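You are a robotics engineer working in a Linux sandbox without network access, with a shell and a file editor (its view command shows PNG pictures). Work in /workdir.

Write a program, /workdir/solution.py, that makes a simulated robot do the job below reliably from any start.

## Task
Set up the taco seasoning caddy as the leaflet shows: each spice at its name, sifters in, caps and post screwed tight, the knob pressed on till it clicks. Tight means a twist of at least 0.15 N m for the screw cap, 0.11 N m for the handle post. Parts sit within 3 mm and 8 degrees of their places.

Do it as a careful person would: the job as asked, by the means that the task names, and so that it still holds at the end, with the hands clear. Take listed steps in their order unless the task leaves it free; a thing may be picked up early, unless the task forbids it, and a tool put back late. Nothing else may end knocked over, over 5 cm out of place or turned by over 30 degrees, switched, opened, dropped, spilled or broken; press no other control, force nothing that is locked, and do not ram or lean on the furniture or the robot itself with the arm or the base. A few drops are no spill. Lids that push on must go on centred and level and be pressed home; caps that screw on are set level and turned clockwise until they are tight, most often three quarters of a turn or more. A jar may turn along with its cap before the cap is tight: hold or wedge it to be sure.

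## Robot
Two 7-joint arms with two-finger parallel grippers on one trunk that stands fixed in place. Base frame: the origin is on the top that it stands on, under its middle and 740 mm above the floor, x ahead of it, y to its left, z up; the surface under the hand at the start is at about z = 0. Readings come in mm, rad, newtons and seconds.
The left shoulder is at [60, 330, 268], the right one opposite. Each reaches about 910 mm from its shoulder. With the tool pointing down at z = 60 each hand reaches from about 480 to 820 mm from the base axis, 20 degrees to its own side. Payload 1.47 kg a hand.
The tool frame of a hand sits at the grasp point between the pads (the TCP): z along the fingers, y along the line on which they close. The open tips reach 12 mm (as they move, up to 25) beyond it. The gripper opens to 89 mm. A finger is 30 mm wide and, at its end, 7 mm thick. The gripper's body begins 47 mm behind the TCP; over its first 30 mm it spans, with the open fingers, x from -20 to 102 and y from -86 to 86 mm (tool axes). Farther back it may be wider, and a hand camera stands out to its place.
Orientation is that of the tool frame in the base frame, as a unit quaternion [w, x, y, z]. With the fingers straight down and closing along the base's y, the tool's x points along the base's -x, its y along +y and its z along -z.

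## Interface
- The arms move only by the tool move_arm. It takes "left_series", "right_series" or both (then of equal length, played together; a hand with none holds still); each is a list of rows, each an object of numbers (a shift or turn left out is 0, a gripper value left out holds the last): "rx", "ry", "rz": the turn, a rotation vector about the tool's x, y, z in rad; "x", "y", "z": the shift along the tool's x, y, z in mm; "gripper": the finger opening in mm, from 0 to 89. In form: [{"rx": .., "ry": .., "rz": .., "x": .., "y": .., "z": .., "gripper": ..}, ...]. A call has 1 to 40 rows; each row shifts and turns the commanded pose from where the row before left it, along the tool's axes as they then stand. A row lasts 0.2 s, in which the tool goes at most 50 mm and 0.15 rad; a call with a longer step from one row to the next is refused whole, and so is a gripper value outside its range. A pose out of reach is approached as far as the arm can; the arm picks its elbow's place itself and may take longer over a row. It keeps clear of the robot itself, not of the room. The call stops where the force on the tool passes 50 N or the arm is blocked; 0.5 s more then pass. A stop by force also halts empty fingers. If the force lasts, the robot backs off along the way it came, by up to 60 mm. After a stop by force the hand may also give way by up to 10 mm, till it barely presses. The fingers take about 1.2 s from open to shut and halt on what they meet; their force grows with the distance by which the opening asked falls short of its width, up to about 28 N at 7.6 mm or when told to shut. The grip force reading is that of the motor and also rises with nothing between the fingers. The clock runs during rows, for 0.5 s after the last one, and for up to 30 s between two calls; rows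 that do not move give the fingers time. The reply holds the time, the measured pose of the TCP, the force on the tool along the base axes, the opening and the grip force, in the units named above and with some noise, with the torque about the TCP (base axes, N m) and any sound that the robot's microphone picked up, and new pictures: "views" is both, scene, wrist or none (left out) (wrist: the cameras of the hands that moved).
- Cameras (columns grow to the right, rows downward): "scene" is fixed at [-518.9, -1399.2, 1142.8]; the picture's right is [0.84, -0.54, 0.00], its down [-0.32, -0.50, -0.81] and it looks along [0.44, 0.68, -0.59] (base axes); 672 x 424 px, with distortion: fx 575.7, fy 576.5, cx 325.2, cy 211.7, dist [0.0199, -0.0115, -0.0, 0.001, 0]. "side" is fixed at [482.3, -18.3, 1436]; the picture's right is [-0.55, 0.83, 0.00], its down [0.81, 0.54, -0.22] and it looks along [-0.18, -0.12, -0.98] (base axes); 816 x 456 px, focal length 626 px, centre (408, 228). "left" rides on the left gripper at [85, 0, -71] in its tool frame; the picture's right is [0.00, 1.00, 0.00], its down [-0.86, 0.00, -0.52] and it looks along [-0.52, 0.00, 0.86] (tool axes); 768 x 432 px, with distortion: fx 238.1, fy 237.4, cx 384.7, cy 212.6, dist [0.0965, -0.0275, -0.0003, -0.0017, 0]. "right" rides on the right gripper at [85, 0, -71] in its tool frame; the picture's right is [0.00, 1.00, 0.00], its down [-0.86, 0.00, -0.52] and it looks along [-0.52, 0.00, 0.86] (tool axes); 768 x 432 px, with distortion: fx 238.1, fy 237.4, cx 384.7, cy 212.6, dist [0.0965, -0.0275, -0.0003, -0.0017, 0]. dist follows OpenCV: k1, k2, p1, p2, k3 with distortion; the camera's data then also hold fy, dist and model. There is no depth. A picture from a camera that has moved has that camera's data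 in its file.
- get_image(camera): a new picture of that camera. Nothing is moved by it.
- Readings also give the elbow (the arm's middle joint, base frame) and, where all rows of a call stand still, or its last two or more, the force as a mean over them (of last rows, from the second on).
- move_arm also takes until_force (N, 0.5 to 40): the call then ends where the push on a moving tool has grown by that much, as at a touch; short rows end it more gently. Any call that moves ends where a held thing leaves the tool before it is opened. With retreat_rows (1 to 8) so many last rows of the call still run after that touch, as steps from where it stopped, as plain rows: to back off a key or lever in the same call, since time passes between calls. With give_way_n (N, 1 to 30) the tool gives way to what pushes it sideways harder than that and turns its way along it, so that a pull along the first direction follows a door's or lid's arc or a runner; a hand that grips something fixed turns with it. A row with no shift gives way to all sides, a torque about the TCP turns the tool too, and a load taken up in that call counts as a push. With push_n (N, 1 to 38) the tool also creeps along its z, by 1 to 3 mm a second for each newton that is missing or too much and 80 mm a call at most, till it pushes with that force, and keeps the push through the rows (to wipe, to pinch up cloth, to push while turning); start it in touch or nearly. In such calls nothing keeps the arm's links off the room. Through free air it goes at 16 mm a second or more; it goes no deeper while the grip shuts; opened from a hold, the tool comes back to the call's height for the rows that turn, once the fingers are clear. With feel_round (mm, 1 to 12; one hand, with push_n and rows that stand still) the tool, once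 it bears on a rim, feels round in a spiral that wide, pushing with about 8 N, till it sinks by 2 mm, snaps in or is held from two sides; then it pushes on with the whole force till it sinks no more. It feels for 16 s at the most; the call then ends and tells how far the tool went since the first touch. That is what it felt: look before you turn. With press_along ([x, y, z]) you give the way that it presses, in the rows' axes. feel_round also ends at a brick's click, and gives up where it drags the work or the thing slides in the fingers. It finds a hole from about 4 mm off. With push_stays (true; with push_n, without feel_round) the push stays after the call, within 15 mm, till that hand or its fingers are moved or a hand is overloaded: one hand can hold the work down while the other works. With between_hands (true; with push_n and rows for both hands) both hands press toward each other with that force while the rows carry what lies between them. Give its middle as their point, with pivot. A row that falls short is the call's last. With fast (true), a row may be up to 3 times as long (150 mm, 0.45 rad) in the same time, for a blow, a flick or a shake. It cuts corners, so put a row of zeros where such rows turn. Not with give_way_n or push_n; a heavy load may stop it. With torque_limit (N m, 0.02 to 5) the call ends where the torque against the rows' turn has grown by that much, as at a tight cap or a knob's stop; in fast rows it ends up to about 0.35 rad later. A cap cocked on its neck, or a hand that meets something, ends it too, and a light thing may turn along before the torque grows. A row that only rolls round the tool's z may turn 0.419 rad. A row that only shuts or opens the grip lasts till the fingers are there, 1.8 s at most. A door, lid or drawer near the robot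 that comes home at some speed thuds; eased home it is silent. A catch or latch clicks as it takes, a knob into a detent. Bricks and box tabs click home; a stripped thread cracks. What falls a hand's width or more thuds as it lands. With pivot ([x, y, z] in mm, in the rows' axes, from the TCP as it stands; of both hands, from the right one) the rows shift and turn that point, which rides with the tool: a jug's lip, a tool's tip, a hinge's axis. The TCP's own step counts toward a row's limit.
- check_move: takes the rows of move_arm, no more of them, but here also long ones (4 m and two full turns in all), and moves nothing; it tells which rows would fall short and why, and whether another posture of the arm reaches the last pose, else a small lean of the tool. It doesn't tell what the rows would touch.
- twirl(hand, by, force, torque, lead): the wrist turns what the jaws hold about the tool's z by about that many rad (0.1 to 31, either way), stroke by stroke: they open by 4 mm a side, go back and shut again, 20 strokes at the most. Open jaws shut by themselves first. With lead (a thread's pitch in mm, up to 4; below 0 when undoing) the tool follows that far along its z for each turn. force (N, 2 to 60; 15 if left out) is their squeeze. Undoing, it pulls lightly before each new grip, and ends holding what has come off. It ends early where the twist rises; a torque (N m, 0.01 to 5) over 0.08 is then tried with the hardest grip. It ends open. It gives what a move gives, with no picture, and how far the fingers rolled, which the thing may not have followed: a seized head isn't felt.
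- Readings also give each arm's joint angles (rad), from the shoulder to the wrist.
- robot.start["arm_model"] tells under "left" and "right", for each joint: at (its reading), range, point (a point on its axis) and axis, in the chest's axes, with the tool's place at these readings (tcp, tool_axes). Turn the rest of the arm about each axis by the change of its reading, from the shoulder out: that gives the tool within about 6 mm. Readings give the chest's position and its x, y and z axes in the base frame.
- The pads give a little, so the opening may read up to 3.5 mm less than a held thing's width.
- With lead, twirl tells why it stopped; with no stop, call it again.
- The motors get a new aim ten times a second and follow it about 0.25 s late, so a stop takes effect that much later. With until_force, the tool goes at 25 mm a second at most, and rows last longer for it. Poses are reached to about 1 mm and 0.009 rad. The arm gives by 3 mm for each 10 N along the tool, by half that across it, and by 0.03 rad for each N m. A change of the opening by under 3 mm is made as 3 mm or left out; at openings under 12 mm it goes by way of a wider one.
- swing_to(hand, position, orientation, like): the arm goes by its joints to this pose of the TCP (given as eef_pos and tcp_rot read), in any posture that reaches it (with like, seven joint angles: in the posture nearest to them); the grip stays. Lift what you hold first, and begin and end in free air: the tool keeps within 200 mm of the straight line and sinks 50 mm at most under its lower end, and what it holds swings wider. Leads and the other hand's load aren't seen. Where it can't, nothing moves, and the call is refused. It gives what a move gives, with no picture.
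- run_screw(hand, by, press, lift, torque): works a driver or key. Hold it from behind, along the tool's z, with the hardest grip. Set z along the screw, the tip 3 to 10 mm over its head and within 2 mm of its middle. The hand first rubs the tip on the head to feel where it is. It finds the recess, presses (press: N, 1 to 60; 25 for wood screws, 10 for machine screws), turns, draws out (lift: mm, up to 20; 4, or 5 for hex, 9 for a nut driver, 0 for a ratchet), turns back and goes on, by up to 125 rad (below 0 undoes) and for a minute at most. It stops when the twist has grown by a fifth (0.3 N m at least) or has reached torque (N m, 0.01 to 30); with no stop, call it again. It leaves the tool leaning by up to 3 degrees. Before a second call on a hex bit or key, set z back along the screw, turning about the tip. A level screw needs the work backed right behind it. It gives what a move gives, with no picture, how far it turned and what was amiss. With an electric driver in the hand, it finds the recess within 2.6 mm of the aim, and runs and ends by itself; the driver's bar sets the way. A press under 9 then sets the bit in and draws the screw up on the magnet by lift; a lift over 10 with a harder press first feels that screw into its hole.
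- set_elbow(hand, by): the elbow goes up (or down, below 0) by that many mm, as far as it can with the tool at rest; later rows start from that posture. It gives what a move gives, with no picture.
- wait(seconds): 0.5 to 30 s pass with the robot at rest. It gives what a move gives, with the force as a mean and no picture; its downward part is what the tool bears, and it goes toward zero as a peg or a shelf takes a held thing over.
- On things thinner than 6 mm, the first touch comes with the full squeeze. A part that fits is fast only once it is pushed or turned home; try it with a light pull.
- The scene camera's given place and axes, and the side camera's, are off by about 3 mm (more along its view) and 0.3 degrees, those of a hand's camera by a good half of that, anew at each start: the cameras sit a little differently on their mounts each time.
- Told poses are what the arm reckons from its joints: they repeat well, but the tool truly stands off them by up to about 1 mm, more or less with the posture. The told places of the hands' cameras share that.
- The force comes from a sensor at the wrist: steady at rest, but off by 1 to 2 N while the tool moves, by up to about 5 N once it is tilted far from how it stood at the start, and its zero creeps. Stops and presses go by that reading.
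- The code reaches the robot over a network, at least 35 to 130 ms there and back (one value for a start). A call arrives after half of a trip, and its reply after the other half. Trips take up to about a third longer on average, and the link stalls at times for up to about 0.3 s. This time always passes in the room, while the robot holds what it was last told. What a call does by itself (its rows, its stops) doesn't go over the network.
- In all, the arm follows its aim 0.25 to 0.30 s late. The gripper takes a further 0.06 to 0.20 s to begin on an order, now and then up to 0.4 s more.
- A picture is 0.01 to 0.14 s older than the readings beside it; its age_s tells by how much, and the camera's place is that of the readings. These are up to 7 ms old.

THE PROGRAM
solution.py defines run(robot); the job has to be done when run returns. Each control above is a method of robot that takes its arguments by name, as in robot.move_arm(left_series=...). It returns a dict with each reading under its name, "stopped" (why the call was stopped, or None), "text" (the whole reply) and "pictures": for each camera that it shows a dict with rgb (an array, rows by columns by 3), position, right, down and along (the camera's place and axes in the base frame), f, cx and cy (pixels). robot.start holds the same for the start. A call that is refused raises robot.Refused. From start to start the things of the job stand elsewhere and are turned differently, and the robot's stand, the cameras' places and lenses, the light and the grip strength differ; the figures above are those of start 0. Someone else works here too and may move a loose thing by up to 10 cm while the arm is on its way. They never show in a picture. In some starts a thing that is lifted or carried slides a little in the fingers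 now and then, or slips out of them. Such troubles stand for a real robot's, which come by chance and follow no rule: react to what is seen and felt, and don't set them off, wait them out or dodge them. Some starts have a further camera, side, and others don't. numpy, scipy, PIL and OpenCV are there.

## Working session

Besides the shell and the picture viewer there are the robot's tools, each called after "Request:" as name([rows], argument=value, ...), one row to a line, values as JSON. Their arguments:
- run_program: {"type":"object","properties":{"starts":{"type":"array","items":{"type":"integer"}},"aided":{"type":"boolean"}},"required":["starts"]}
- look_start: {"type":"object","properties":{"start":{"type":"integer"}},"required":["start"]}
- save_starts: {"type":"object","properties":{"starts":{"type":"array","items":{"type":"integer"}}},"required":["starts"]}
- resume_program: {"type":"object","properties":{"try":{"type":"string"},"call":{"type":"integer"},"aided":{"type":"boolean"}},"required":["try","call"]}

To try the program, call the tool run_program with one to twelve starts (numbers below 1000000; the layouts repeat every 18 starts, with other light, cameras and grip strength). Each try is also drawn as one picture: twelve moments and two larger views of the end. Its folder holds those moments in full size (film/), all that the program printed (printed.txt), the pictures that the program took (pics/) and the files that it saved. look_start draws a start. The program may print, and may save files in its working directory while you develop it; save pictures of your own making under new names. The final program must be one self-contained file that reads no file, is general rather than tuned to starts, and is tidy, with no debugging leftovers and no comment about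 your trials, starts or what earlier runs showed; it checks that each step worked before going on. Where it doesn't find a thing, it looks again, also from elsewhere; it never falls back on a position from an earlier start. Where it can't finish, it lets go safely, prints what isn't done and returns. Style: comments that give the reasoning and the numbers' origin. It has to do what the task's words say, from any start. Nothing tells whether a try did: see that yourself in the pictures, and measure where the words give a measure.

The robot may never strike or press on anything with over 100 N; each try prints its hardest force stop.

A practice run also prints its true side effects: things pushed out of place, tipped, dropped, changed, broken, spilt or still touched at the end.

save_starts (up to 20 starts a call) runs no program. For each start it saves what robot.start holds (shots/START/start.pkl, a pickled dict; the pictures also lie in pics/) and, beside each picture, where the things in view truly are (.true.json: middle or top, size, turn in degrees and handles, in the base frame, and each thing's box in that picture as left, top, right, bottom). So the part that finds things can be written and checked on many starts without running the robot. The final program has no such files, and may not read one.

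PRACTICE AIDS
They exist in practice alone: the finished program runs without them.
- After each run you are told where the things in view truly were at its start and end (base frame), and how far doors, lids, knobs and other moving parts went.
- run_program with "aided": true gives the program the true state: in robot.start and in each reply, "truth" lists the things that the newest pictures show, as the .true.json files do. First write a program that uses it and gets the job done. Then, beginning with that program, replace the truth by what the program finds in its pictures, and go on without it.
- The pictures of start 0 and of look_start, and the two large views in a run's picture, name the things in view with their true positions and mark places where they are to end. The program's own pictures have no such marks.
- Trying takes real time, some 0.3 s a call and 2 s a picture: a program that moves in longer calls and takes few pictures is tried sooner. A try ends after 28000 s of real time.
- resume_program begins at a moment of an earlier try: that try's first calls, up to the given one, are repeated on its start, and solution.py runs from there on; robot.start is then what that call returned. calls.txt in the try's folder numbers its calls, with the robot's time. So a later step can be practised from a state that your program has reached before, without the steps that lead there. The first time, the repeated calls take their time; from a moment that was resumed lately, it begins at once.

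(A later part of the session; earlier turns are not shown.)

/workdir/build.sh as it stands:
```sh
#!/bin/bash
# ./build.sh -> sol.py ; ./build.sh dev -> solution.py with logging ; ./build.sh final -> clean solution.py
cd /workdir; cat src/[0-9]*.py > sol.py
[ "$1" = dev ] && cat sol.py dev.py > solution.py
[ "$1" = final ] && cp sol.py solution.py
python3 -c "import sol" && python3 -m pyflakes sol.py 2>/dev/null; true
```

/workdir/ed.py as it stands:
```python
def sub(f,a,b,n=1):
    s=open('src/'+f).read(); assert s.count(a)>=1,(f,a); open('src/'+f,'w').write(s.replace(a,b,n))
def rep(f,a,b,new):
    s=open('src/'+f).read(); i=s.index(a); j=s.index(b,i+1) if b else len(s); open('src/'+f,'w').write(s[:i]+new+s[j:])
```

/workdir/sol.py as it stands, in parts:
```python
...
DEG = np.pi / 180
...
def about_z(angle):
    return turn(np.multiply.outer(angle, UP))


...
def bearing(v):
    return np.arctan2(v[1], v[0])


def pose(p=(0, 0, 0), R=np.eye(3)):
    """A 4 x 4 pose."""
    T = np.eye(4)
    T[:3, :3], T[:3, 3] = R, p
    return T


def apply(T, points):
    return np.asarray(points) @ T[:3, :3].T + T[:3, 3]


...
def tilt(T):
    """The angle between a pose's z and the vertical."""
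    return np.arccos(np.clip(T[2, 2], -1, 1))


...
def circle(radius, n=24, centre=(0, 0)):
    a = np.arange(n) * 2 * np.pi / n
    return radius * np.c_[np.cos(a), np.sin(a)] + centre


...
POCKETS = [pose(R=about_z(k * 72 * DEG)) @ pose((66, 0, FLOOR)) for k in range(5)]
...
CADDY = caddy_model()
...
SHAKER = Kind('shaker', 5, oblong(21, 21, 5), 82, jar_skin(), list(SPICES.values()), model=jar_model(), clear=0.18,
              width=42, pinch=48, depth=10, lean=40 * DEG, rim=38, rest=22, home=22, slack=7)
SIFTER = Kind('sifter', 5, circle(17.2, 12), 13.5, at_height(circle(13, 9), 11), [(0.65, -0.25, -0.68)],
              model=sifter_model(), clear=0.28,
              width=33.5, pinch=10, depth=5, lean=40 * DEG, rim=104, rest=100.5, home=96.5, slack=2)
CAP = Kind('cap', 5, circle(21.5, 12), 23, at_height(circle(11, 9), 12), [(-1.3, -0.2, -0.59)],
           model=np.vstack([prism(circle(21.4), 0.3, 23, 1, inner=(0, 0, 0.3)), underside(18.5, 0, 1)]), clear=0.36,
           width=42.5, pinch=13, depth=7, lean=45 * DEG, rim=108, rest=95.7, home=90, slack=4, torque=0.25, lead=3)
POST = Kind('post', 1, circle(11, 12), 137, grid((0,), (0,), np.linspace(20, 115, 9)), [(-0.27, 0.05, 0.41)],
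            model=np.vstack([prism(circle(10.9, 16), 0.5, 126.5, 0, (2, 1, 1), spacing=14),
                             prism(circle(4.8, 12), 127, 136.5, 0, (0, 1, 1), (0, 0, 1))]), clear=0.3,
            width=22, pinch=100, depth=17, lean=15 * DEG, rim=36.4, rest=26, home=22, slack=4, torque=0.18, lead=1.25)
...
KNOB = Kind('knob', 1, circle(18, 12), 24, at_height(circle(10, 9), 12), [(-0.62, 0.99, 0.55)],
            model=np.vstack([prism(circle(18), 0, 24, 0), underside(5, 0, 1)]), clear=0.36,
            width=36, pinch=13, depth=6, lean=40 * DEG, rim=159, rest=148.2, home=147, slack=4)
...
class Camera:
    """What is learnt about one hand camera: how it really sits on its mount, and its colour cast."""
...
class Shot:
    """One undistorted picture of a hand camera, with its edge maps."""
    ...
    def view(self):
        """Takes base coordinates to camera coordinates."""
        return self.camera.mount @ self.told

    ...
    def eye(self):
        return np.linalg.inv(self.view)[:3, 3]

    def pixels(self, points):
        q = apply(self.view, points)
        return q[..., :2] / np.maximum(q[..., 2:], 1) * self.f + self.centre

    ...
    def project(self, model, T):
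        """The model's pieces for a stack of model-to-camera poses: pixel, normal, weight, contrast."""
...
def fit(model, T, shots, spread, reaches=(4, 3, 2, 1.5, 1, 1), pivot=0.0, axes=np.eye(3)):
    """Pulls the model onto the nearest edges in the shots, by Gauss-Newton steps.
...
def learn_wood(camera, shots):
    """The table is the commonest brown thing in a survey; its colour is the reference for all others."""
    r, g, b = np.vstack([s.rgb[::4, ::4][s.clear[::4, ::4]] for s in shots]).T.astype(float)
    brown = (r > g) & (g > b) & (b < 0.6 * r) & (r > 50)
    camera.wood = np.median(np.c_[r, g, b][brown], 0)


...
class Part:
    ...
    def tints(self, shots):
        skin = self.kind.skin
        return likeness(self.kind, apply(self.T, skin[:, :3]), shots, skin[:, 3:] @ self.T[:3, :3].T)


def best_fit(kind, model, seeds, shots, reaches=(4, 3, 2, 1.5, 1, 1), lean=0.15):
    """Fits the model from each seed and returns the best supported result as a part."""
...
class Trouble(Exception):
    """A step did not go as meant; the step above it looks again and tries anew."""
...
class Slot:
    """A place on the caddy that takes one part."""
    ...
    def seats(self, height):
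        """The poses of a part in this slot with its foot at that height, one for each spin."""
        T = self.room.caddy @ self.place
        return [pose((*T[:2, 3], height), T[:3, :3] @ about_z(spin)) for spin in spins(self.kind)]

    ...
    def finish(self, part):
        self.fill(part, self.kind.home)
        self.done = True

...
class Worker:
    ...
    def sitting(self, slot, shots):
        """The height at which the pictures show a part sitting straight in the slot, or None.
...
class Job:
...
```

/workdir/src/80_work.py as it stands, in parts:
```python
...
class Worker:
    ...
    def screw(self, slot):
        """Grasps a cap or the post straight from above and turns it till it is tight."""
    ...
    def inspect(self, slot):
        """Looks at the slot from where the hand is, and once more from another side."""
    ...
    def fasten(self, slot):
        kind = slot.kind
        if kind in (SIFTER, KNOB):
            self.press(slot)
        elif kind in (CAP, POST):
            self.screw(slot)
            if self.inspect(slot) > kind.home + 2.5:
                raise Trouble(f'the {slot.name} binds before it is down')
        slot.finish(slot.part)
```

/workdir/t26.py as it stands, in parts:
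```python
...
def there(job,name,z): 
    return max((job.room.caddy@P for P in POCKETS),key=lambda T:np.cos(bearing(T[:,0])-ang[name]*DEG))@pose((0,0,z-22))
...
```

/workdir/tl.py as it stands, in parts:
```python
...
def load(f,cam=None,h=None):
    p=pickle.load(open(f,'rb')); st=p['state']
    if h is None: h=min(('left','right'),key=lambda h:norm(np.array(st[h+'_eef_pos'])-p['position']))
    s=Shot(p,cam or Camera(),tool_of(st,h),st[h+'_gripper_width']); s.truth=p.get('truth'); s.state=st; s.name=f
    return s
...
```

View /workdir/tmp/v.png

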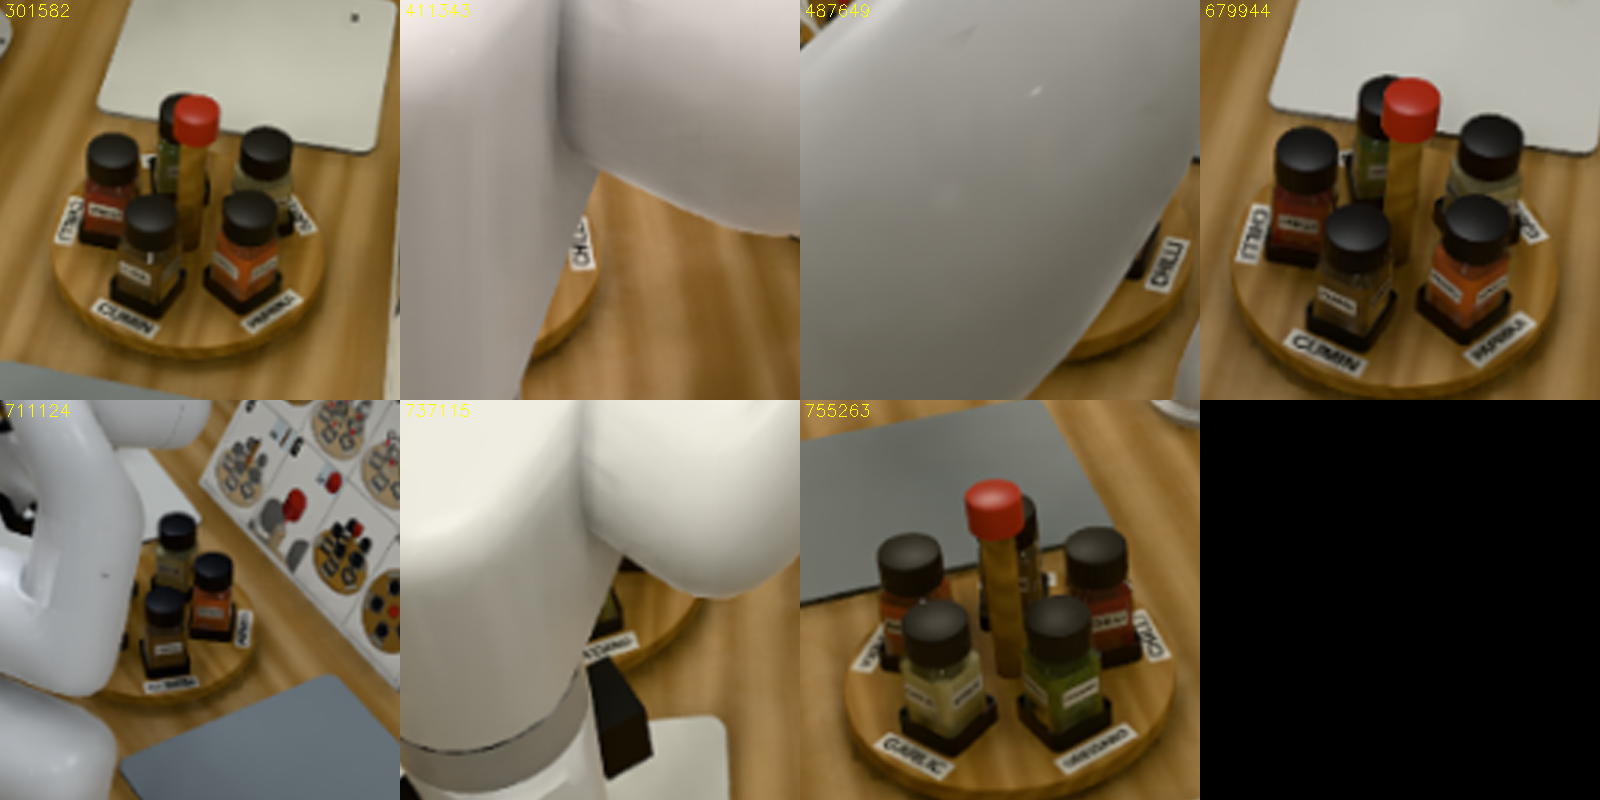

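```bash
cd /workdir && python3 - <<'E'
from ed import *
sub('80_work.py','''            self.screw(slot)
            if self.inspect(slot) > kind.home + 2.5:
                raise Trouble(f'the {slot.name} binds before it is down')
''','''            self.screw(slot)
        # A shaker has just been inspected, and a sifter's height is better felt than seen.
        if kind in (CAP, POST, KNOB) and self.inspect(slot) > kind.home + 2.5:
            raise Trouble(f'the {slot.name} is not all the way down')
''')
E
./build.sh final; tail -12 src/80_work.py; cat > ends.py <<'E'
# montage: the program's last wrist picture of each run
import sys,glob,numpy as np,cv2
tiles=[]
for d in sys.argv[1:]:
    f=sorted(glob.glob(d+'/pics/*.png'),key=lambda x:int(x.split('/')[-1].split('_')[0]))[-1]
    t=cv2.resize(cv2.imread(f)[20:400,194:574],(380,380)); cv2.putText(t,d.split('start')[-1],(4,16),0,0.55,(0,255,255),1); tiles.append(t)
while len(tiles)%4: tiles.append(tiles[0]*0)
cv2.imwrite('tmp/v.png',np.vstack([np.hstack(tiles[i:i+4]) for i in range(0,len(tiles),4)]))
E
python3 ends.py runs/024_start411343 runs/024_start487649 runs/024_start737115; df -h /workdir | tail -1; du -sh runs
```

```text
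        return height

    def fasten(self, slot):
        kind = slot.kind
        if kind in (SIFTER, KNOB):
            self.press(slot)
        elif kind in (CAP, POST):
            self.screw(slot)
        # A shaker has just been inspected, and a sifter's height is better felt than seen.
        if kind in (CAP, POST, KNOB) and self.inspect(slot) > kind.home + 2.5:
            raise Trouble(f'the {slot.name} is not all the way down')
        slot.finish(slot.part)
/dev/vda        252G   14G   68G  17% /
12G	runs
```

View /workdir/tmp/v.png

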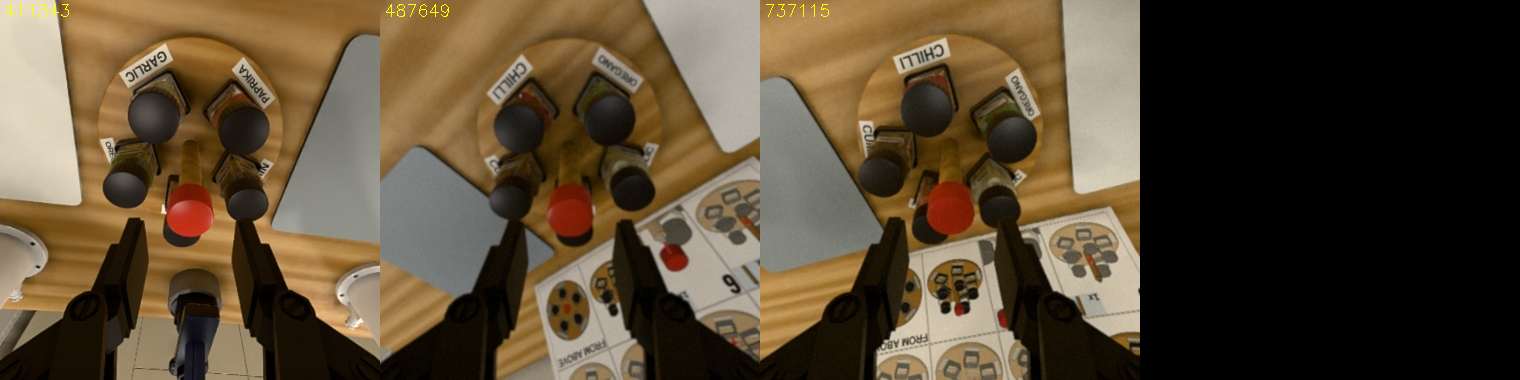

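Request:
run_program(starts=[117842,277887,118282,412079,879380,126864,349425], aided=false)

```text
start 117842: the program ran to its end; ended at 1700 s after 851 calls; force stops 1, the hardest at 53 N; side effects: none; picture: runs/027_start117842/film.png
truly, at the start (base frame, mm): chilli shaker middle [414.0, 183.0, 48.0], turned -18.0 degrees; cumin shaker middle [229.0, 295.0, 48.0], turned -36.0 degrees; paprika shaker middle [178.0, 119.0, 48.0], turned 16.0 degrees; garlic shaker middle [249.0, 118.0, 48.0], turned 40.0 degrees; oregano shaker middle [306.0, 307.0, 48.0], turned -5.0 degrees; sifter insert middle [160.0, -252.0, 12.0], turned 28.0 degrees; sifter insert middle [202.0, -315.0, 14.0], turned -90.0 degrees; sifter insert middle [202.0, -390.0, 14.0], turned -90.0 degrees; sifter insert middle [249.0, -207.0, 14.0], turned 29.0 degrees; sifter insert middle [258.0, -339.0, 14.0], turned 60.0 degrees; screw cap middle [333.0, -240.0, 19.0], turned -90.0 degrees; screw cap middle [338.0, -326.0, 19.0], turned -6.0 degrees; screw cap middle [273.0, -414.0, 19.0], turned 52.0 degrees; screw cap middle [434.0, -229.0, 19.0], turned -57.0 degrees; screw cap middle [398.0, -315.0, 19.0], turned -90.0 degrees; handle post middle [390.0, 290.0, 76.0], turned -90.0 degrees
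truly, at the end (base frame, mm): chilli shaker middle [433.0, 130.0, 70.0], turned 134.0 degrees; cumin shaker middle [446.0, 207.0, 70.0], turned 116.0 degrees; paprika shaker middle [378.0, 244.0, 70.0], turned 97.0 degrees; garlic shaker middle [322.0, 190.0, 70.0], turned 171.0 degrees; oregano shaker middle [357.0, 120.0, 70.0], turned 62.0 degrees; sifter insert middle [356.0, 120.0, 110.0], turned 162.0 degrees; sifter insert middle [446.0, 207.0, 110.0], turned 40.0 degrees; sifter insert middle [321.0, 190.0, 110.0], turned 50.0 degrees; sifter insert middle [432.0, 130.0, 110.0], turned 163.0 degrees; sifter insert middle [378.0, 243.0, 110.0], turned -172.0 degrees; screw cap middle [446.0, 207.0, 109.0], turned -60.0 degrees; screw cap middle [378.0, 244.0, 109.0], turned 23.0 degrees; screw cap middle [322.0, 190.0, 109.0], turned 88.0 degrees; screw cap middle [357.0, 120.0, 109.0], turned -6.0 degrees; screw cap middle [433.0, 130.0, 109.0], turned -9.0 degrees; handle post middle [387.0, 179.0, 98.0], turned -175.0 degrees
the cap is not where it was seen; looking again
the post does not sit right; looking again
the caddy is not where it was; looking again
the post slipped in the fingers; looking again
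there is no way to grasp the post; looking again
the post is not where it was seen; looking again
the fingers shut to 0 mm, which is not the width of the post; looking again
no post is to be found or grasped; looking again
no post is to be found or grasped; looking again
the fingers shut to 0 mm, which is not the width of the post; looking again
Stopped: no post is to be found or grasped
Not done: post, knob

start 277887: the program ran to its end; ended at 1225 s after 610 calls; force stops 0; side effects: none; picture: runs/027_start277887/film.png
truly, at the start (base frame, mm): chilli shaker middle [459.0, 248.0, 48.0], turned -32.0 degrees; cumin shaker middle [182.0, 318.0, 21.0], turned 131.0 degrees; paprika shaker middle [171.0, 189.0, 41.0], turned -128.0 degrees; garlic shaker middle [296.0, 252.0, 48.0], turned 171.0 degrees; oregano shaker middle [383.0, 253.0, 48.0], turned -104.0 degrees; sifter insert middle [245.0, -348.0, 14.0], turned -129.0 degrees; sifter insert middle [252.0, -265.0, 14.0], turned -90.0 degrees; sifter insert middle [182.0, -149.0, 7.0], turned -176.0 degrees; sifter insert middle [262.0, -162.0, 14.0], turned -33.0 degrees; sifter insert middle [309.0, -303.0, 14.0], turned 93.0 degrees; screw cap middle [383.0, -190.0, 19.0], turned -90.0 degrees; screw cap middle [383.0, -265.0, 19.0], turned -90.0 degrees; screw cap middle [372.0, -419.0, 12.0], turned 71.0 degrees; screw cap middle [476.0, -172.0, 19.0], turned -72.0 degrees; screw cap middle [457.0, -327.0, 19.0], turned 118.0 degrees; handle post middle [448.0, 347.0, 76.0], turned -91.0 degrees
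truly, at the end (base frame, mm): chilli shaker middle [279.0, 0.0, 63.0], turned -1.0 degrees; cumin shaker middle [325.0, -63.0, 63.0], turned 71.0 degrees; paprika shaker middle [399.0, -39.0, 63.0], turned -127.0 degrees; garlic shaker middle [399.0, 39.0, 63.0], turned -146.0 degrees; oregano shaker middle [325.0, 63.0, 63.0], turned -75.0 degrees; sifter insert middle [399.0, 39.0, 103.0], turned -126.0 degrees; sifter insert middle [325.0, -63.0, 103.0], turned -96.0 degrees; sifter insert middle [325.0, 63.0, 103.0], turned -176.0 degrees; sifter insert middle [399.0, -39.0, 103.0], turned -44.0 degrees; sifter insert middle [279.0, 0.0, 103.0], turned 88.0 degrees; screw cap middle [325.0, -63.0, 102.0], turned 169.0 degrees; screw cap middle [399.0, -39.0, 102.0], turned 168.0 degrees; screw cap middle [325.0, 63.0, 102.0], turned -18.0 degrees; screw cap middle [399.0, 39.0, 102.0], turned -168.0 degrees; screw cap middle [279.0, 0.0, 102.0], turned 16.0 degrees; handle post middle [345.0, 0.0, 91.0], turned -95.0 degrees
the CUMIN was set down for a better grasp; looking again
the CUMIN was set down for a better grasp; looking again
The caddy is set up.

start 118282: the program ran to its end; ended at 1077 s after 537 calls; force stops 0; side effects: none; picture: runs/027_start118282/film.png
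truly, at the start (base frame, mm): chilli shaker middle [411.0, 298.0, 48.0], turned 167.0 degrees; cumin shaker middle [172.0, 440.0, 41.0], turned -99.0 degrees; paprika shaker middle [263.0, 260.0, 48.0], turned -31.0 degrees; garlic shaker middle [169.0, 264.0, 41.0], turned -66.0 degrees; oregano shaker middle [349.0, 410.0, 48.0], turned 82.0 degrees; sifter insert middle [175.0, -142.0, 7.0], turned 78.0 degrees; sifter insert middle [180.0, -55.0, 7.0], turned -10.0 degrees; sifter insert middle [316.0, -229.0, 14.0], turned -96.0 degrees; sifter insert middle [250.0, -136.0, 14.0], turned -12.0 degrees; sifter insert middle [323.0, -76.0, 14.0], turned 149.0 degrees; screw cap middle [383.0, -90.0, 19.0], turned -90.0 degrees; screw cap middle [383.0, -165.0, 19.0], turned -90.0 degrees; screw cap middle [372.0, -293.0, 16.0], turned 85.0 degrees; screw cap middle [472.0, -77.0, 19.0], turned 75.0 degrees; screw cap middle [471.0, -178.0, 19.0], turned -87.0 degrees; handle post middle [440.0, 440.0, 76.0], turned -90.0 degrees
truly, at the end (base frame, mm): chilli shaker middle [279.0, 100.0, 63.0], turned 177.0 degrees; cumin shaker middle [325.0, 37.0, 63.0], turned 161.0 degrees; paprika shaker middle [399.0, 61.0, 63.0], turned -37.0 degrees; garlic shaker middle [398.0, 139.0, 63.0], turned 36.0 degrees; oregano shaker middle [325.0, 163.0, 63.0], turned 17.0 degrees; sifter insert middle [398.0, 140.0, 103.0], turned 84.0 degrees; sifter insert middle [325.0, 163.0, 103.0], turned -8.0 degrees; sifter insert middle [326.0, 37.0, 103.0], turned -101.0 degrees; sifter insert middle [399.0, 62.0, 103.0], turned -20.0 degrees; sifter insert middle [280.0, 100.0, 104.0], turned 155.0 degrees; screw cap middle [279.0, 100.0, 102.0], turned 177.0 degrees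; screw cap middle [325.0, 37.0, 102.0], turned 166.0 degrees; screw cap middle [325.0, 163.0, 102.0], turned 46.0 degrees; screw cap middle [399.0, 61.0, 102.0], turned -32.0 degrees; screw cap middle [398.0, 139.0, 102.0], turned -169.0 degrees; handle post middle [345.0, 100.0, 91.0], turned 41.0 degrees
the sifter is not where it was seen; looking again
The caddy is set up.

start 412079: the program ran to its end; ended at 975 s after 491 calls; force stops 0; side effects: none; picture: runs/027_start412079/film.png
truly, at the start (base frame, mm): chilli shaker middle [385.0, 253.0, 48.0], turned 149.0 degrees; cumin shaker middle [270.0, 240.0, 48.0], turned -93.0 degrees; paprika shaker middle [195.0, 114.0, 44.0], turned 35.0 degrees; garlic shaker middle [170.0, 192.0, 41.0], turned -111.0 degrees; oregano shaker middle [468.0, 151.0, 48.0], turned -89.0 degrees; sifter insert middle [252.0, -290.0, 14.0], turned -90.0 degrees; sifter insert middle [217.0, -344.0, 14.0], turned 55.0 degrees; sifter insert middle [248.0, -421.0, 14.0], turned 134.0 degrees; sifter insert middle [317.0, -290.0, 14.0], turned -90.0 degrees; sifter insert middle [179.0, -239.0, 7.0], turned 85.0 degrees; screw cap middle [383.0, -290.0, 19.0], turned -90.0 degrees; screw cap middle [383.0, -365.0, 19.0], turned -90.0 degrees; screw cap middle [416.0, -489.0, 17.0], turned 72.0 degrees; screw cap middle [448.0, -290.0, 19.0], turned -90.0 degrees; screw cap middle [448.0, -365.0, 19.0], turned -90.0 degrees; handle post middle [440.0, 240.0, 76.0], turned -90.0 degrees
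truly, at the end (base frame, mm): chilli shaker middle [279.0, -100.0, 63.0], turned 179.0 degrees; cumin shaker middle [325.0, -162.0, 63.0], turned -110.0 degrees; paprika shaker middle [399.0, -139.0, 63.0], turned 53.0 degrees; garlic shaker middle [398.0, -61.0, 63.0], turned -146.0 degrees; oregano shaker middle [325.0, -37.0, 63.0], turned -75.0 degrees; sifter insert middle [399.0, -139.0, 103.0], turned -99.0 degrees; sifter insert middle [399.0, -61.0, 103.0], turned 59.0 degrees; sifter insert middle [325.0, -162.0, 103.0], turned 129.0 degrees; sifter insert middle [279.0, -100.0, 103.0], turned -92.0 degrees; sifter insert middle [325.0, -37.0, 103.0], turned 85.0 degrees; screw cap middle [398.0, -61.0, 102.0], turned 171.0 degrees; screw cap middle [399.0, -139.0, 102.0], turned 159.0 degrees; screw cap middle [325.0, -37.0, 102.0], turned 4.0 degrees; screw cap middle [325.0, -162.0, 102.0], turned 161.0 degrees; screw cap middle [279.0, -100.0, 102.0], turned 168.0 degrees; handle post middle [345.0, -100.0, 91.0], turned 10.0 degrees
The caddy is set up.

start 879380: the program ran to its end; ended at 1123 s after 565 calls; force stops 0; side effects: none; picture: runs/027_start879380/film.png
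truly, at the start (base frame, mm): chilli shaker middle [531.0, 188.0, 21.0], turned 3.0 degrees; cumin shaker middle [325.0, 248.0, 48.0], turned -166.0 degrees; paprika shaker middle [302.0, 127.0, 48.0], turned 70.0 degrees; garlic shaker middle [171.0, 193.0, 41.0], turned -176.0 degrees; oregano shaker middle [452.0, 108.0, 48.0], turned 64.0 degrees; sifter insert middle [263.0, -272.0, 14.0], turned -81.0 degrees; sifter insert middle [246.0, -390.0, 14.0], turned 177.0 degrees; sifter insert middle [252.0, -440.0, 14.0], turned -90.0 degrees; sifter insert middle [306.0, -435.0, 14.0], turned -82.0 degrees; sifter insert middle [182.0, -344.0, 7.0], turned -7.0 degrees; screw cap middle [383.0, -290.0, 19.0], turned -90.0 degrees; screw cap middle [396.0, -369.0, 19.0], turned 86.0 degrees; screw cap middle [311.0, -517.0, 12.0], turned 53.0 degrees; screw cap middle [448.0, -290.0, 19.0], turned -90.0 degrees; screw cap middle [464.0, -358.0, 19.0], turned -157.0 degrees; handle post middle [440.0, 240.0, 76.0], turned -90.0 degrees
truly, at the end (base frame, mm): chilli shaker middle [279.0, -100.0, 63.0], turned 177.0 degrees; cumin shaker middle [325.0, -163.0, 63.0], turned 160.0 degrees; paprika shaker middle [398.0, -139.0, 63.0], turned 52.0 degrees; garlic shaker middle [398.0, -61.0, 63.0], turned -147.0 degrees; oregano shaker middle [325.0, -37.0, 63.0], turned 107.0 degrees; sifter insert middle [280.0, -100.0, 103.0], turned -84.0 degrees; sifter insert middle [398.0, -61.0, 103.0], turned 176.0 degrees; sifter insert middle [325.0, -162.0, 103.0], turned -96.0 degrees; sifter insert middle [398.0, -138.0, 103.0], turned -95.0 degrees; sifter insert middle [325.0, -37.0, 103.0], turned -2.0 degrees; screw cap middle [398.0, -139.0, 102.0], turned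 160.0 degrees; screw cap middle [325.0, -163.0, 102.0], turned -20.0 degrees; screw cap middle [325.0, -37.0, 102.0], turned -46.0 degrees; screw cap middle [279.0, -100.0, 102.0], turned 169.0 degrees; screw cap middle [398.0, -61.0, 102.0], turned 106.0 degrees; handle post middle [345.0, -100.0, 91.0], turned -65.0 degrees
the CHILLI was set down for a better grasp; looking again
the CHILLI was set down for a better grasp; looking again
The caddy is set up.

start 126864: the program ran to its end; ended at 1450 s after 739 calls; force stops 0; side effects: none; picture: runs/027_start126864/film.png
truly, at the start (base frame, mm): chilli shaker middle [532.0, 62.0, 21.0], turned 170.0 degrees; cumin shaker middle [270.0, 140.0, 48.0], turned -93.0 degrees; paprika shaker middle [161.0, 12.0, 41.0], turned -120.0 degrees; garlic shaker middle [164.0, 117.0, 41.0], turned 19.0 degrees; oregano shaker middle [478.0, -7.0, 48.0], turned -153.0 degrees; sifter insert middle [173.0, -367.0, 7.0], turned 26.0 degrees; sifter insert middle [175.0, -441.0, 7.0], turned 113.0 degrees; sifter insert middle [283.0, -555.0, 14.0], turned 20.0 degrees; sifter insert middle [310.0, -351.0, 14.0], turned 84.0 degrees; sifter insert middle [317.0, -465.0, 14.0], turned -90.0 degrees; screw cap middle [383.0, -390.0, 19.0], turned -90.0 degrees; screw cap middle [420.0, -470.0, 19.0], turned 120.0 degrees; screw cap middle [355.0, -591.0, 16.0], turned 57.0 degrees; screw cap middle [448.0, -390.0, 19.0], turned -90.0 degrees; screw cap middle [492.0, -460.0, 17.0], turned -176.0 degrees; handle post middle [440.0, 140.0, 76.0], turned -90.0 degrees
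truly, at the end (base frame, mm): chilli shaker middle [279.0, -200.0, 63.0], turned -91.0 degrees; cumin shaker middle [325.0, -263.0, 63.0], turned -109.0 degrees; paprika shaker middle [398.0, -239.0, 63.0], turned -127.0 degrees; garlic shaker middle [399.0, -161.0, 63.0], turned 122.0 degrees; oregano shaker middle [325.0, -137.0, 63.0], turned -164.0 degrees; sifter insert middle [398.0, -161.0, 103.0], turned 29.0 degrees; sifter insert middle [325.0, -137.0, 103.0], turned 114.0 degrees; sifter insert middle [398.0, -239.0, 103.0], turned 14.0 degrees; sifter insert middle [280.0, -200.0, 103.0], turned 83.0 degrees; sifter insert middle [325.0, -262.0, 103.0], turned -103.0 degrees; screw cap middle [325.0, -263.0, 102.0], turned 168.0 degrees; screw cap middle [398.0, -239.0, 102.0], turned 13.0 degrees; screw cap middle [325.0, -137.0, 102.0], turned -33.0 degrees; screw cap middle [279.0, -200.0, 102.0], turned 168.0 degrees; screw cap middle [399.0, -161.0, 102.0], turned 87.0 degrees; handle post middle [345.0, -200.0, 91.0], turned 10.0 degrees
the GARLIC is not where it was seen; looking again
the CHILLI was set down for a better grasp; looking again
the GARLIC slipped in the fingers; looking again
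the CHILLI was set down for a better grasp; looking again
the GARLIC was set down for a better grasp; looking again
the sifter slipped in the fingers; looking again
the cap slipped in the fingers; looking again
The caddy is set up.

start 349425: the program ran to its end; ended at 1024 s after 492 calls; force stops 0; side effects: none; picture: runs/027_start349425/film.png
truly, at the start (base frame, mm): chilli shaker middle [436.0, 244.0, 48.0], turned -117.0 degrees; cumin shaker middle [320.0, 347.0, 48.0], turned 63.0 degrees; paprika shaker middle [235.0, 281.0, 48.0], turned -180.0 degrees; garlic shaker middle [250.0, 182.0, 48.0], turned -132.0 degrees; oregano shaker middle [357.0, 242.0, 48.0], turned -144.0 degrees; sifter insert middle [251.0, -168.0, 14.0], turned -124.0 degrees; sifter insert middle [218.0, -245.0, 14.0], turned -137.0 degrees; sifter insert middle [248.0, -309.0, 14.0], turned -133.0 degrees; sifter insert middle [317.0, -190.0, 14.0], turned -90.0 degrees; sifter insert middle [317.0, -265.0, 14.0], turned -90.0 degrees; screw cap middle [383.0, -190.0, 19.0], turned -90.0 degrees; screw cap middle [383.0, -265.0, 19.0], turned -90.0 degrees; screw cap middle [325.0, -360.0, 19.0], turned -119.0 degrees; screw cap middle [475.0, -180.0, 19.0], turned 158.0 degrees; screw cap middle [467.0, -295.0, 19.0], turned 44.0 degrees; handle post middle [436.0, 351.0, 76.0], turned -90.0 degrees
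truly, at the end (base frame, mm): chilli shaker middle [279.0, 0.0, 63.0], turned -90.0 degrees; cumin shaker middle [325.0, -63.0, 63.0], turned -20.0 degrees; paprika shaker middle [399.0, -38.0, 63.0], turned 142.0 degrees; garlic shaker middle [399.0, 39.0, 63.0], turned -146.0 degrees; oregano shaker middle [325.0, 63.0, 63.0], turned -164.0 degrees; sifter insert middle [325.0, -62.0, 103.0], turned -128.0 degrees; sifter insert middle [325.0, 64.0, 103.0], turned -136.0 degrees; sifter insert middle [399.0, 39.0, 103.0], turned -128.0 degrees; sifter insert middle [279.0, 0.0, 103.0], turned -91.0 degrees; sifter insert middle [399.0, -38.0, 103.0], turned -106.0 degrees; screw cap middle [279.0, 0.0, 102.0], turned 172.0 degrees; screw cap middle [399.0, -38.0, 102.0], turned 175.0 degrees; screw cap middle [325.0, 63.0, 102.0], turned -157.0 degrees; screw cap middle [399.0, 39.0, 102.0], turned 61.0 degrees; screw cap middle [325.0, -63.0, 102.0], turned -59.0 degrees; handle post middle [345.0, 0.0, 91.0], turned -91.0 degrees
The caddy is set up.
```

```bash
cd /workdir; grep -n "twirl" runs/027_start117842/calls.txt | tail -3; awk '$1>=455 && $1<=530 {printf "%s:%s:%s ", $1,int($2),substr($4,1,5)}' runs/027_start117842/calls.txt; ls runs/027_start117842/pics | grep png | awk -F_ '$1>=470 && $1<=640' | tr '\n' ' '; cat runs/027_start117842/pics/$(ls runs/027_start117842/pics | grep json | tail -1)
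```

```text
422:422 737.1 s twirl
451:451 809.8 s twirl
485:485 921.1 s twirl
455:814:get_i 456:817:swing 457:819:swing 458:819:get_i 459:820:move_ 460:820:get_i 461:821:move_ 462:825:move_ 463:825:get_i 464:826:move_ 465:828:move_ 466:828:get_i 467:834:move_ 468:834:get_i 469:835:move_ 470:837:move_ 471:844:move_ 472:846:move_ 473:848:move_ 474:848:get_i 475:848:check 476:849:swing 477:850:swing 478:852:swing 479:853:move_ 480:853:get_i 481:857:swing 482:858:move_ 483:862:move_ 484:864:move_ 485:921:twirl 486:922:move_ 487:923:get_i 488:925:swing 489:925:get_i 490:926:move_ 491:928:move_ 492:928:get_i 493:932:swing 494:932:get_i 495:932:check 496:933:move_ 497:936:swing 498:937:move_ 499:937:get_i 500:937:check 501:938:move_ 502:942:swing 503:942:get_i 504:944:swing 505:944:get_i 506:945:swing 507:945:get_i 508:947:swing 509:947:get_i 510:948:swing 511:948:get_i 512:950:swing 513:950:get_i 514:953:swing 515:953:get_i 516:985:swing 517:985:get_i 518:986:move_ 519:986:get_i 520:988:move_ 521:991:move_ 522:991:get_i 523:992:move_ 524:995:move_ 525:995:get_i 526:1000:move_ 527:1000:get_i 528:1001:move_ 529:1006:move_ 530:1007:move_ 471_right.png 473_right.png 475_right.png 477_right.png 480_right.png 483_right.png 485_right.png 490_right.png 492_right.png 501_right.png 503_right.png 507_left.png 509_left.png 512_left.png 515_left.png 517_left.png 523_left.png 529_left.png 538_left.png 540_left.png 543_left.png 545_left.png 550_left.png 554_left.png 556_left.png 558_left.png 560_left.png 562_left.png 564_left.png 566_left.png 569_left.png 571_left.png 574_left.png 577_left.png 579_left.png 585_left.png 587_left.png 589_left.png 591_left.png 593_left.png 595_left.png 597_left.png 599_left.png 601_left.png 603_left.png 606_left.png 608_left.png 611_left.png 616_left.png 618_left.png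 620_left.png 622_left.png 624_left.png 626_left.png 628_left.png 630_left.png 632_left.png 635_left.png 637_left.png 640_left.png {"position": [199.8, 5.3, 256.1], "right": [0.5026, 0.8645, 0.0019], "down": [0.7398, -0.4311, 0.5166], "along": [0.4474, -0.2582, -0.8562], "f": 238.1, "cx": 384.7, "cy": 212.6, "fy": 237.4, "dist": [0.0965, -0.0275, -0.0003, -0.0017, 0], "model": "radial", "age_s": 0.11}
```

View /workdir/runs/027_start117842/film.png

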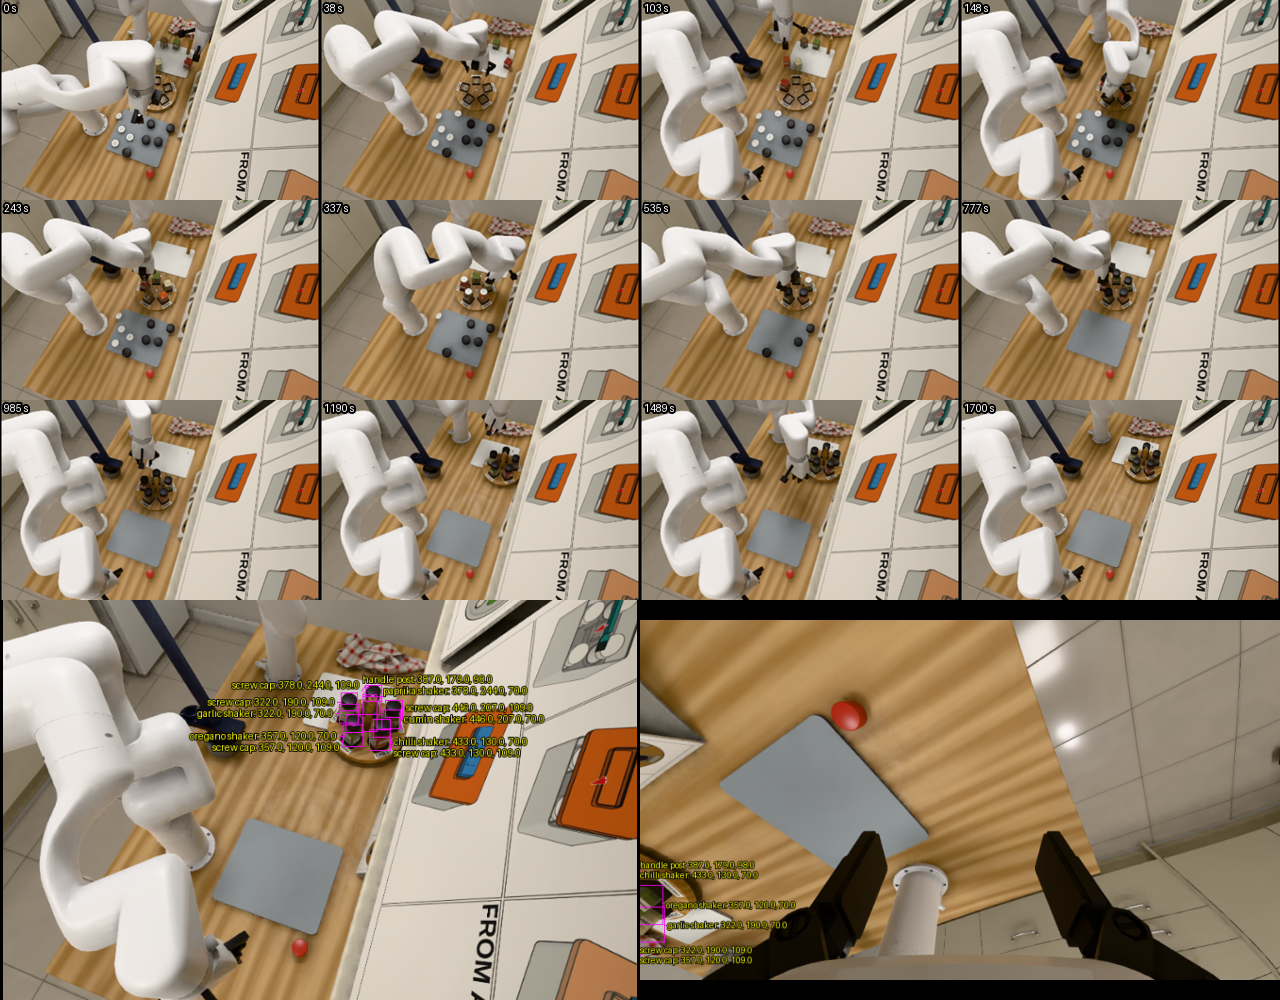

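```bash
cd /workdir && cat > tp.py <<'E'
# shots from a final run's own pictures
from tj import *
import json
CT=pose((85,0,-71),np.array([[0,1,0],[-0.857,0,-0.515],[-0.515,0,0.857]]).T)
def pshot(f,cam,opening=40):
    p=json.load(open(f[:-3]+'json')); p['rgb']=np.array(Image.open(f).convert('RGB'))
    R=Rotation.from_matrix(np.array([p['right'],p['down'],p['along']]).T).as_matrix()
    s=Shot(p,cam,pose(p['position'],R)@np.linalg.inv(CT),opening); s.name=f; return s
def pics(run,hand,a=1,b=9999):
    fs=sorted(glob.glob(f'{run}/pics/*_{hand}.png'),key=lambda x:int(x.split('/')[-1].split('_')[0]))
    return [f for f in fs if a<=int(f.split('/')[-1].split('_')[0])<=b]
def draw(s,model,T,P,half=70,size=400):
    uv=s.pixels(P); r=half*238/apply(s.view,P)[2]; k=size/2/r
    M=np.array([[k,0,size/2-uv[0]*k],[0,k,size/2-uv[1]*k]]); im=cv2.warpAffine(s.rgb,M,(size,size),flags=cv2.INTER_CUBIC)
    if model is not None:
        u,n,w,c=s.project(model,(s.view@T)[None])
        for q in u[0][w[0]>0]: cv2.circle(im,tuple(int(v) for v in q*k+M[:,2]),1,(0,255,255),-1)
    cv2.putText(im,s.name.split('/')[-1],(4,16),0,0.5,(255,255,0),1); return im
def mont(tiles,n=4):
    while len(tiles)%n: tiles.append(tiles[0]*0)
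    Image.fromarray(np.vstack([np.hstack(tiles[i:i+n]) for i in range(0,len(tiles),n)])).save('tmp/v.png')
E
cat > t57.py <<'E'
from tp import *
run='runs/027_start117842'; cam=Camera(); fs=pics(run,'left')
first=[pshot(f,cam,89) for f in fs[:9]]; learn_wood(cam,first[:5])
st=pickle.load(open('shots/0/start.pkl','rb')); job=Job(types.SimpleNamespace(start=st,Refused=Exception)); room=job.room
T,ch=fit(CADDY,pose((295,-50,0),about_z(np.pi)),first[5:9],(3,3,0,0,0,0.03,1.7,1.7,3,.004,.004,.004),(5,4,3,2,1.5,1,1,1)); cam.mount=ch; room.caddy=T; print(T[:3,3],ch[:3,3])
for k in range(5):
    a=Slot(room,SHAKER,'j',POCKETS[k]); a.finish(Part(SHAKER,np.eye(4))); b=Slot(room,SIFTER,'s',POCKETS[k],a); b.finish(Part(SIFTER,np.eye(4))); Slot(room,CAP,'c',POCKETS[k],b).finish(Part(CAP,np.eye(4)))
slot=Slot(room,POST,'post',np.eye(4)); tiles=[]
for pair in ((523,529),(538,540),(566,569),(569,571)):
    shots=[pshot(f'{run}/pics/{n}_left.png',cam,31) for n in pair]
    h=job.workers[job.left].sitting(slot,shots); there=slot.seats(POST.rest)[0]
    f=best_fit(POST,POST.model,[there,slot.seats(POST.home)[0]],shots,lean=0.05)
    print(pair,h,room.caddy[:2,3].round(1),round(bearing(room.caddy[:,0])/DEG,1),'off',(f.T-there)[:3,3].round(1),'tilt',round(tilt(f.T)/DEG,1),'q',round(f.quality,2),'rating',round(f.rating,1),'tint',f.tints(shots))
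    tiles+=[draw(s,POST.model,f.T,np.r_[there[:2,3],110],60) for s in shots]
mont(tiles)
E
python3 t57.py
```

```text
[294.63153541 -50.14518067   0.        ] [ 0.7674222  -2.25147353 -2.95471978]
(523, 529) 24.60276733913 [294.3 -49.9] 180.0 off [-0.6  0.  -1.4] tilt 0.3 q 0.43 rating 6.3 tint [0.35225591]
(538, 540) None [294.6 -50.4] 180.0 off [ 0.3 -0.4 -3.5] tilt 0.2 q 0.45 rating 4.1 tint [0.13546485]
(566, 569) 22.216797703013288 [294.7 -50.2] 179.9 off [ 0.2 -0.1 -3.8] tilt 0.2 q 0.36 rating 4.9 tint [0.25782255]
(569, 571) 22.4268468805398 [294.7 -50.3] 179.9 off [-0.4 -0.5 -3.6] tilt 0.4 q 0.41 rating 6.2 tint [0.36928138]
```

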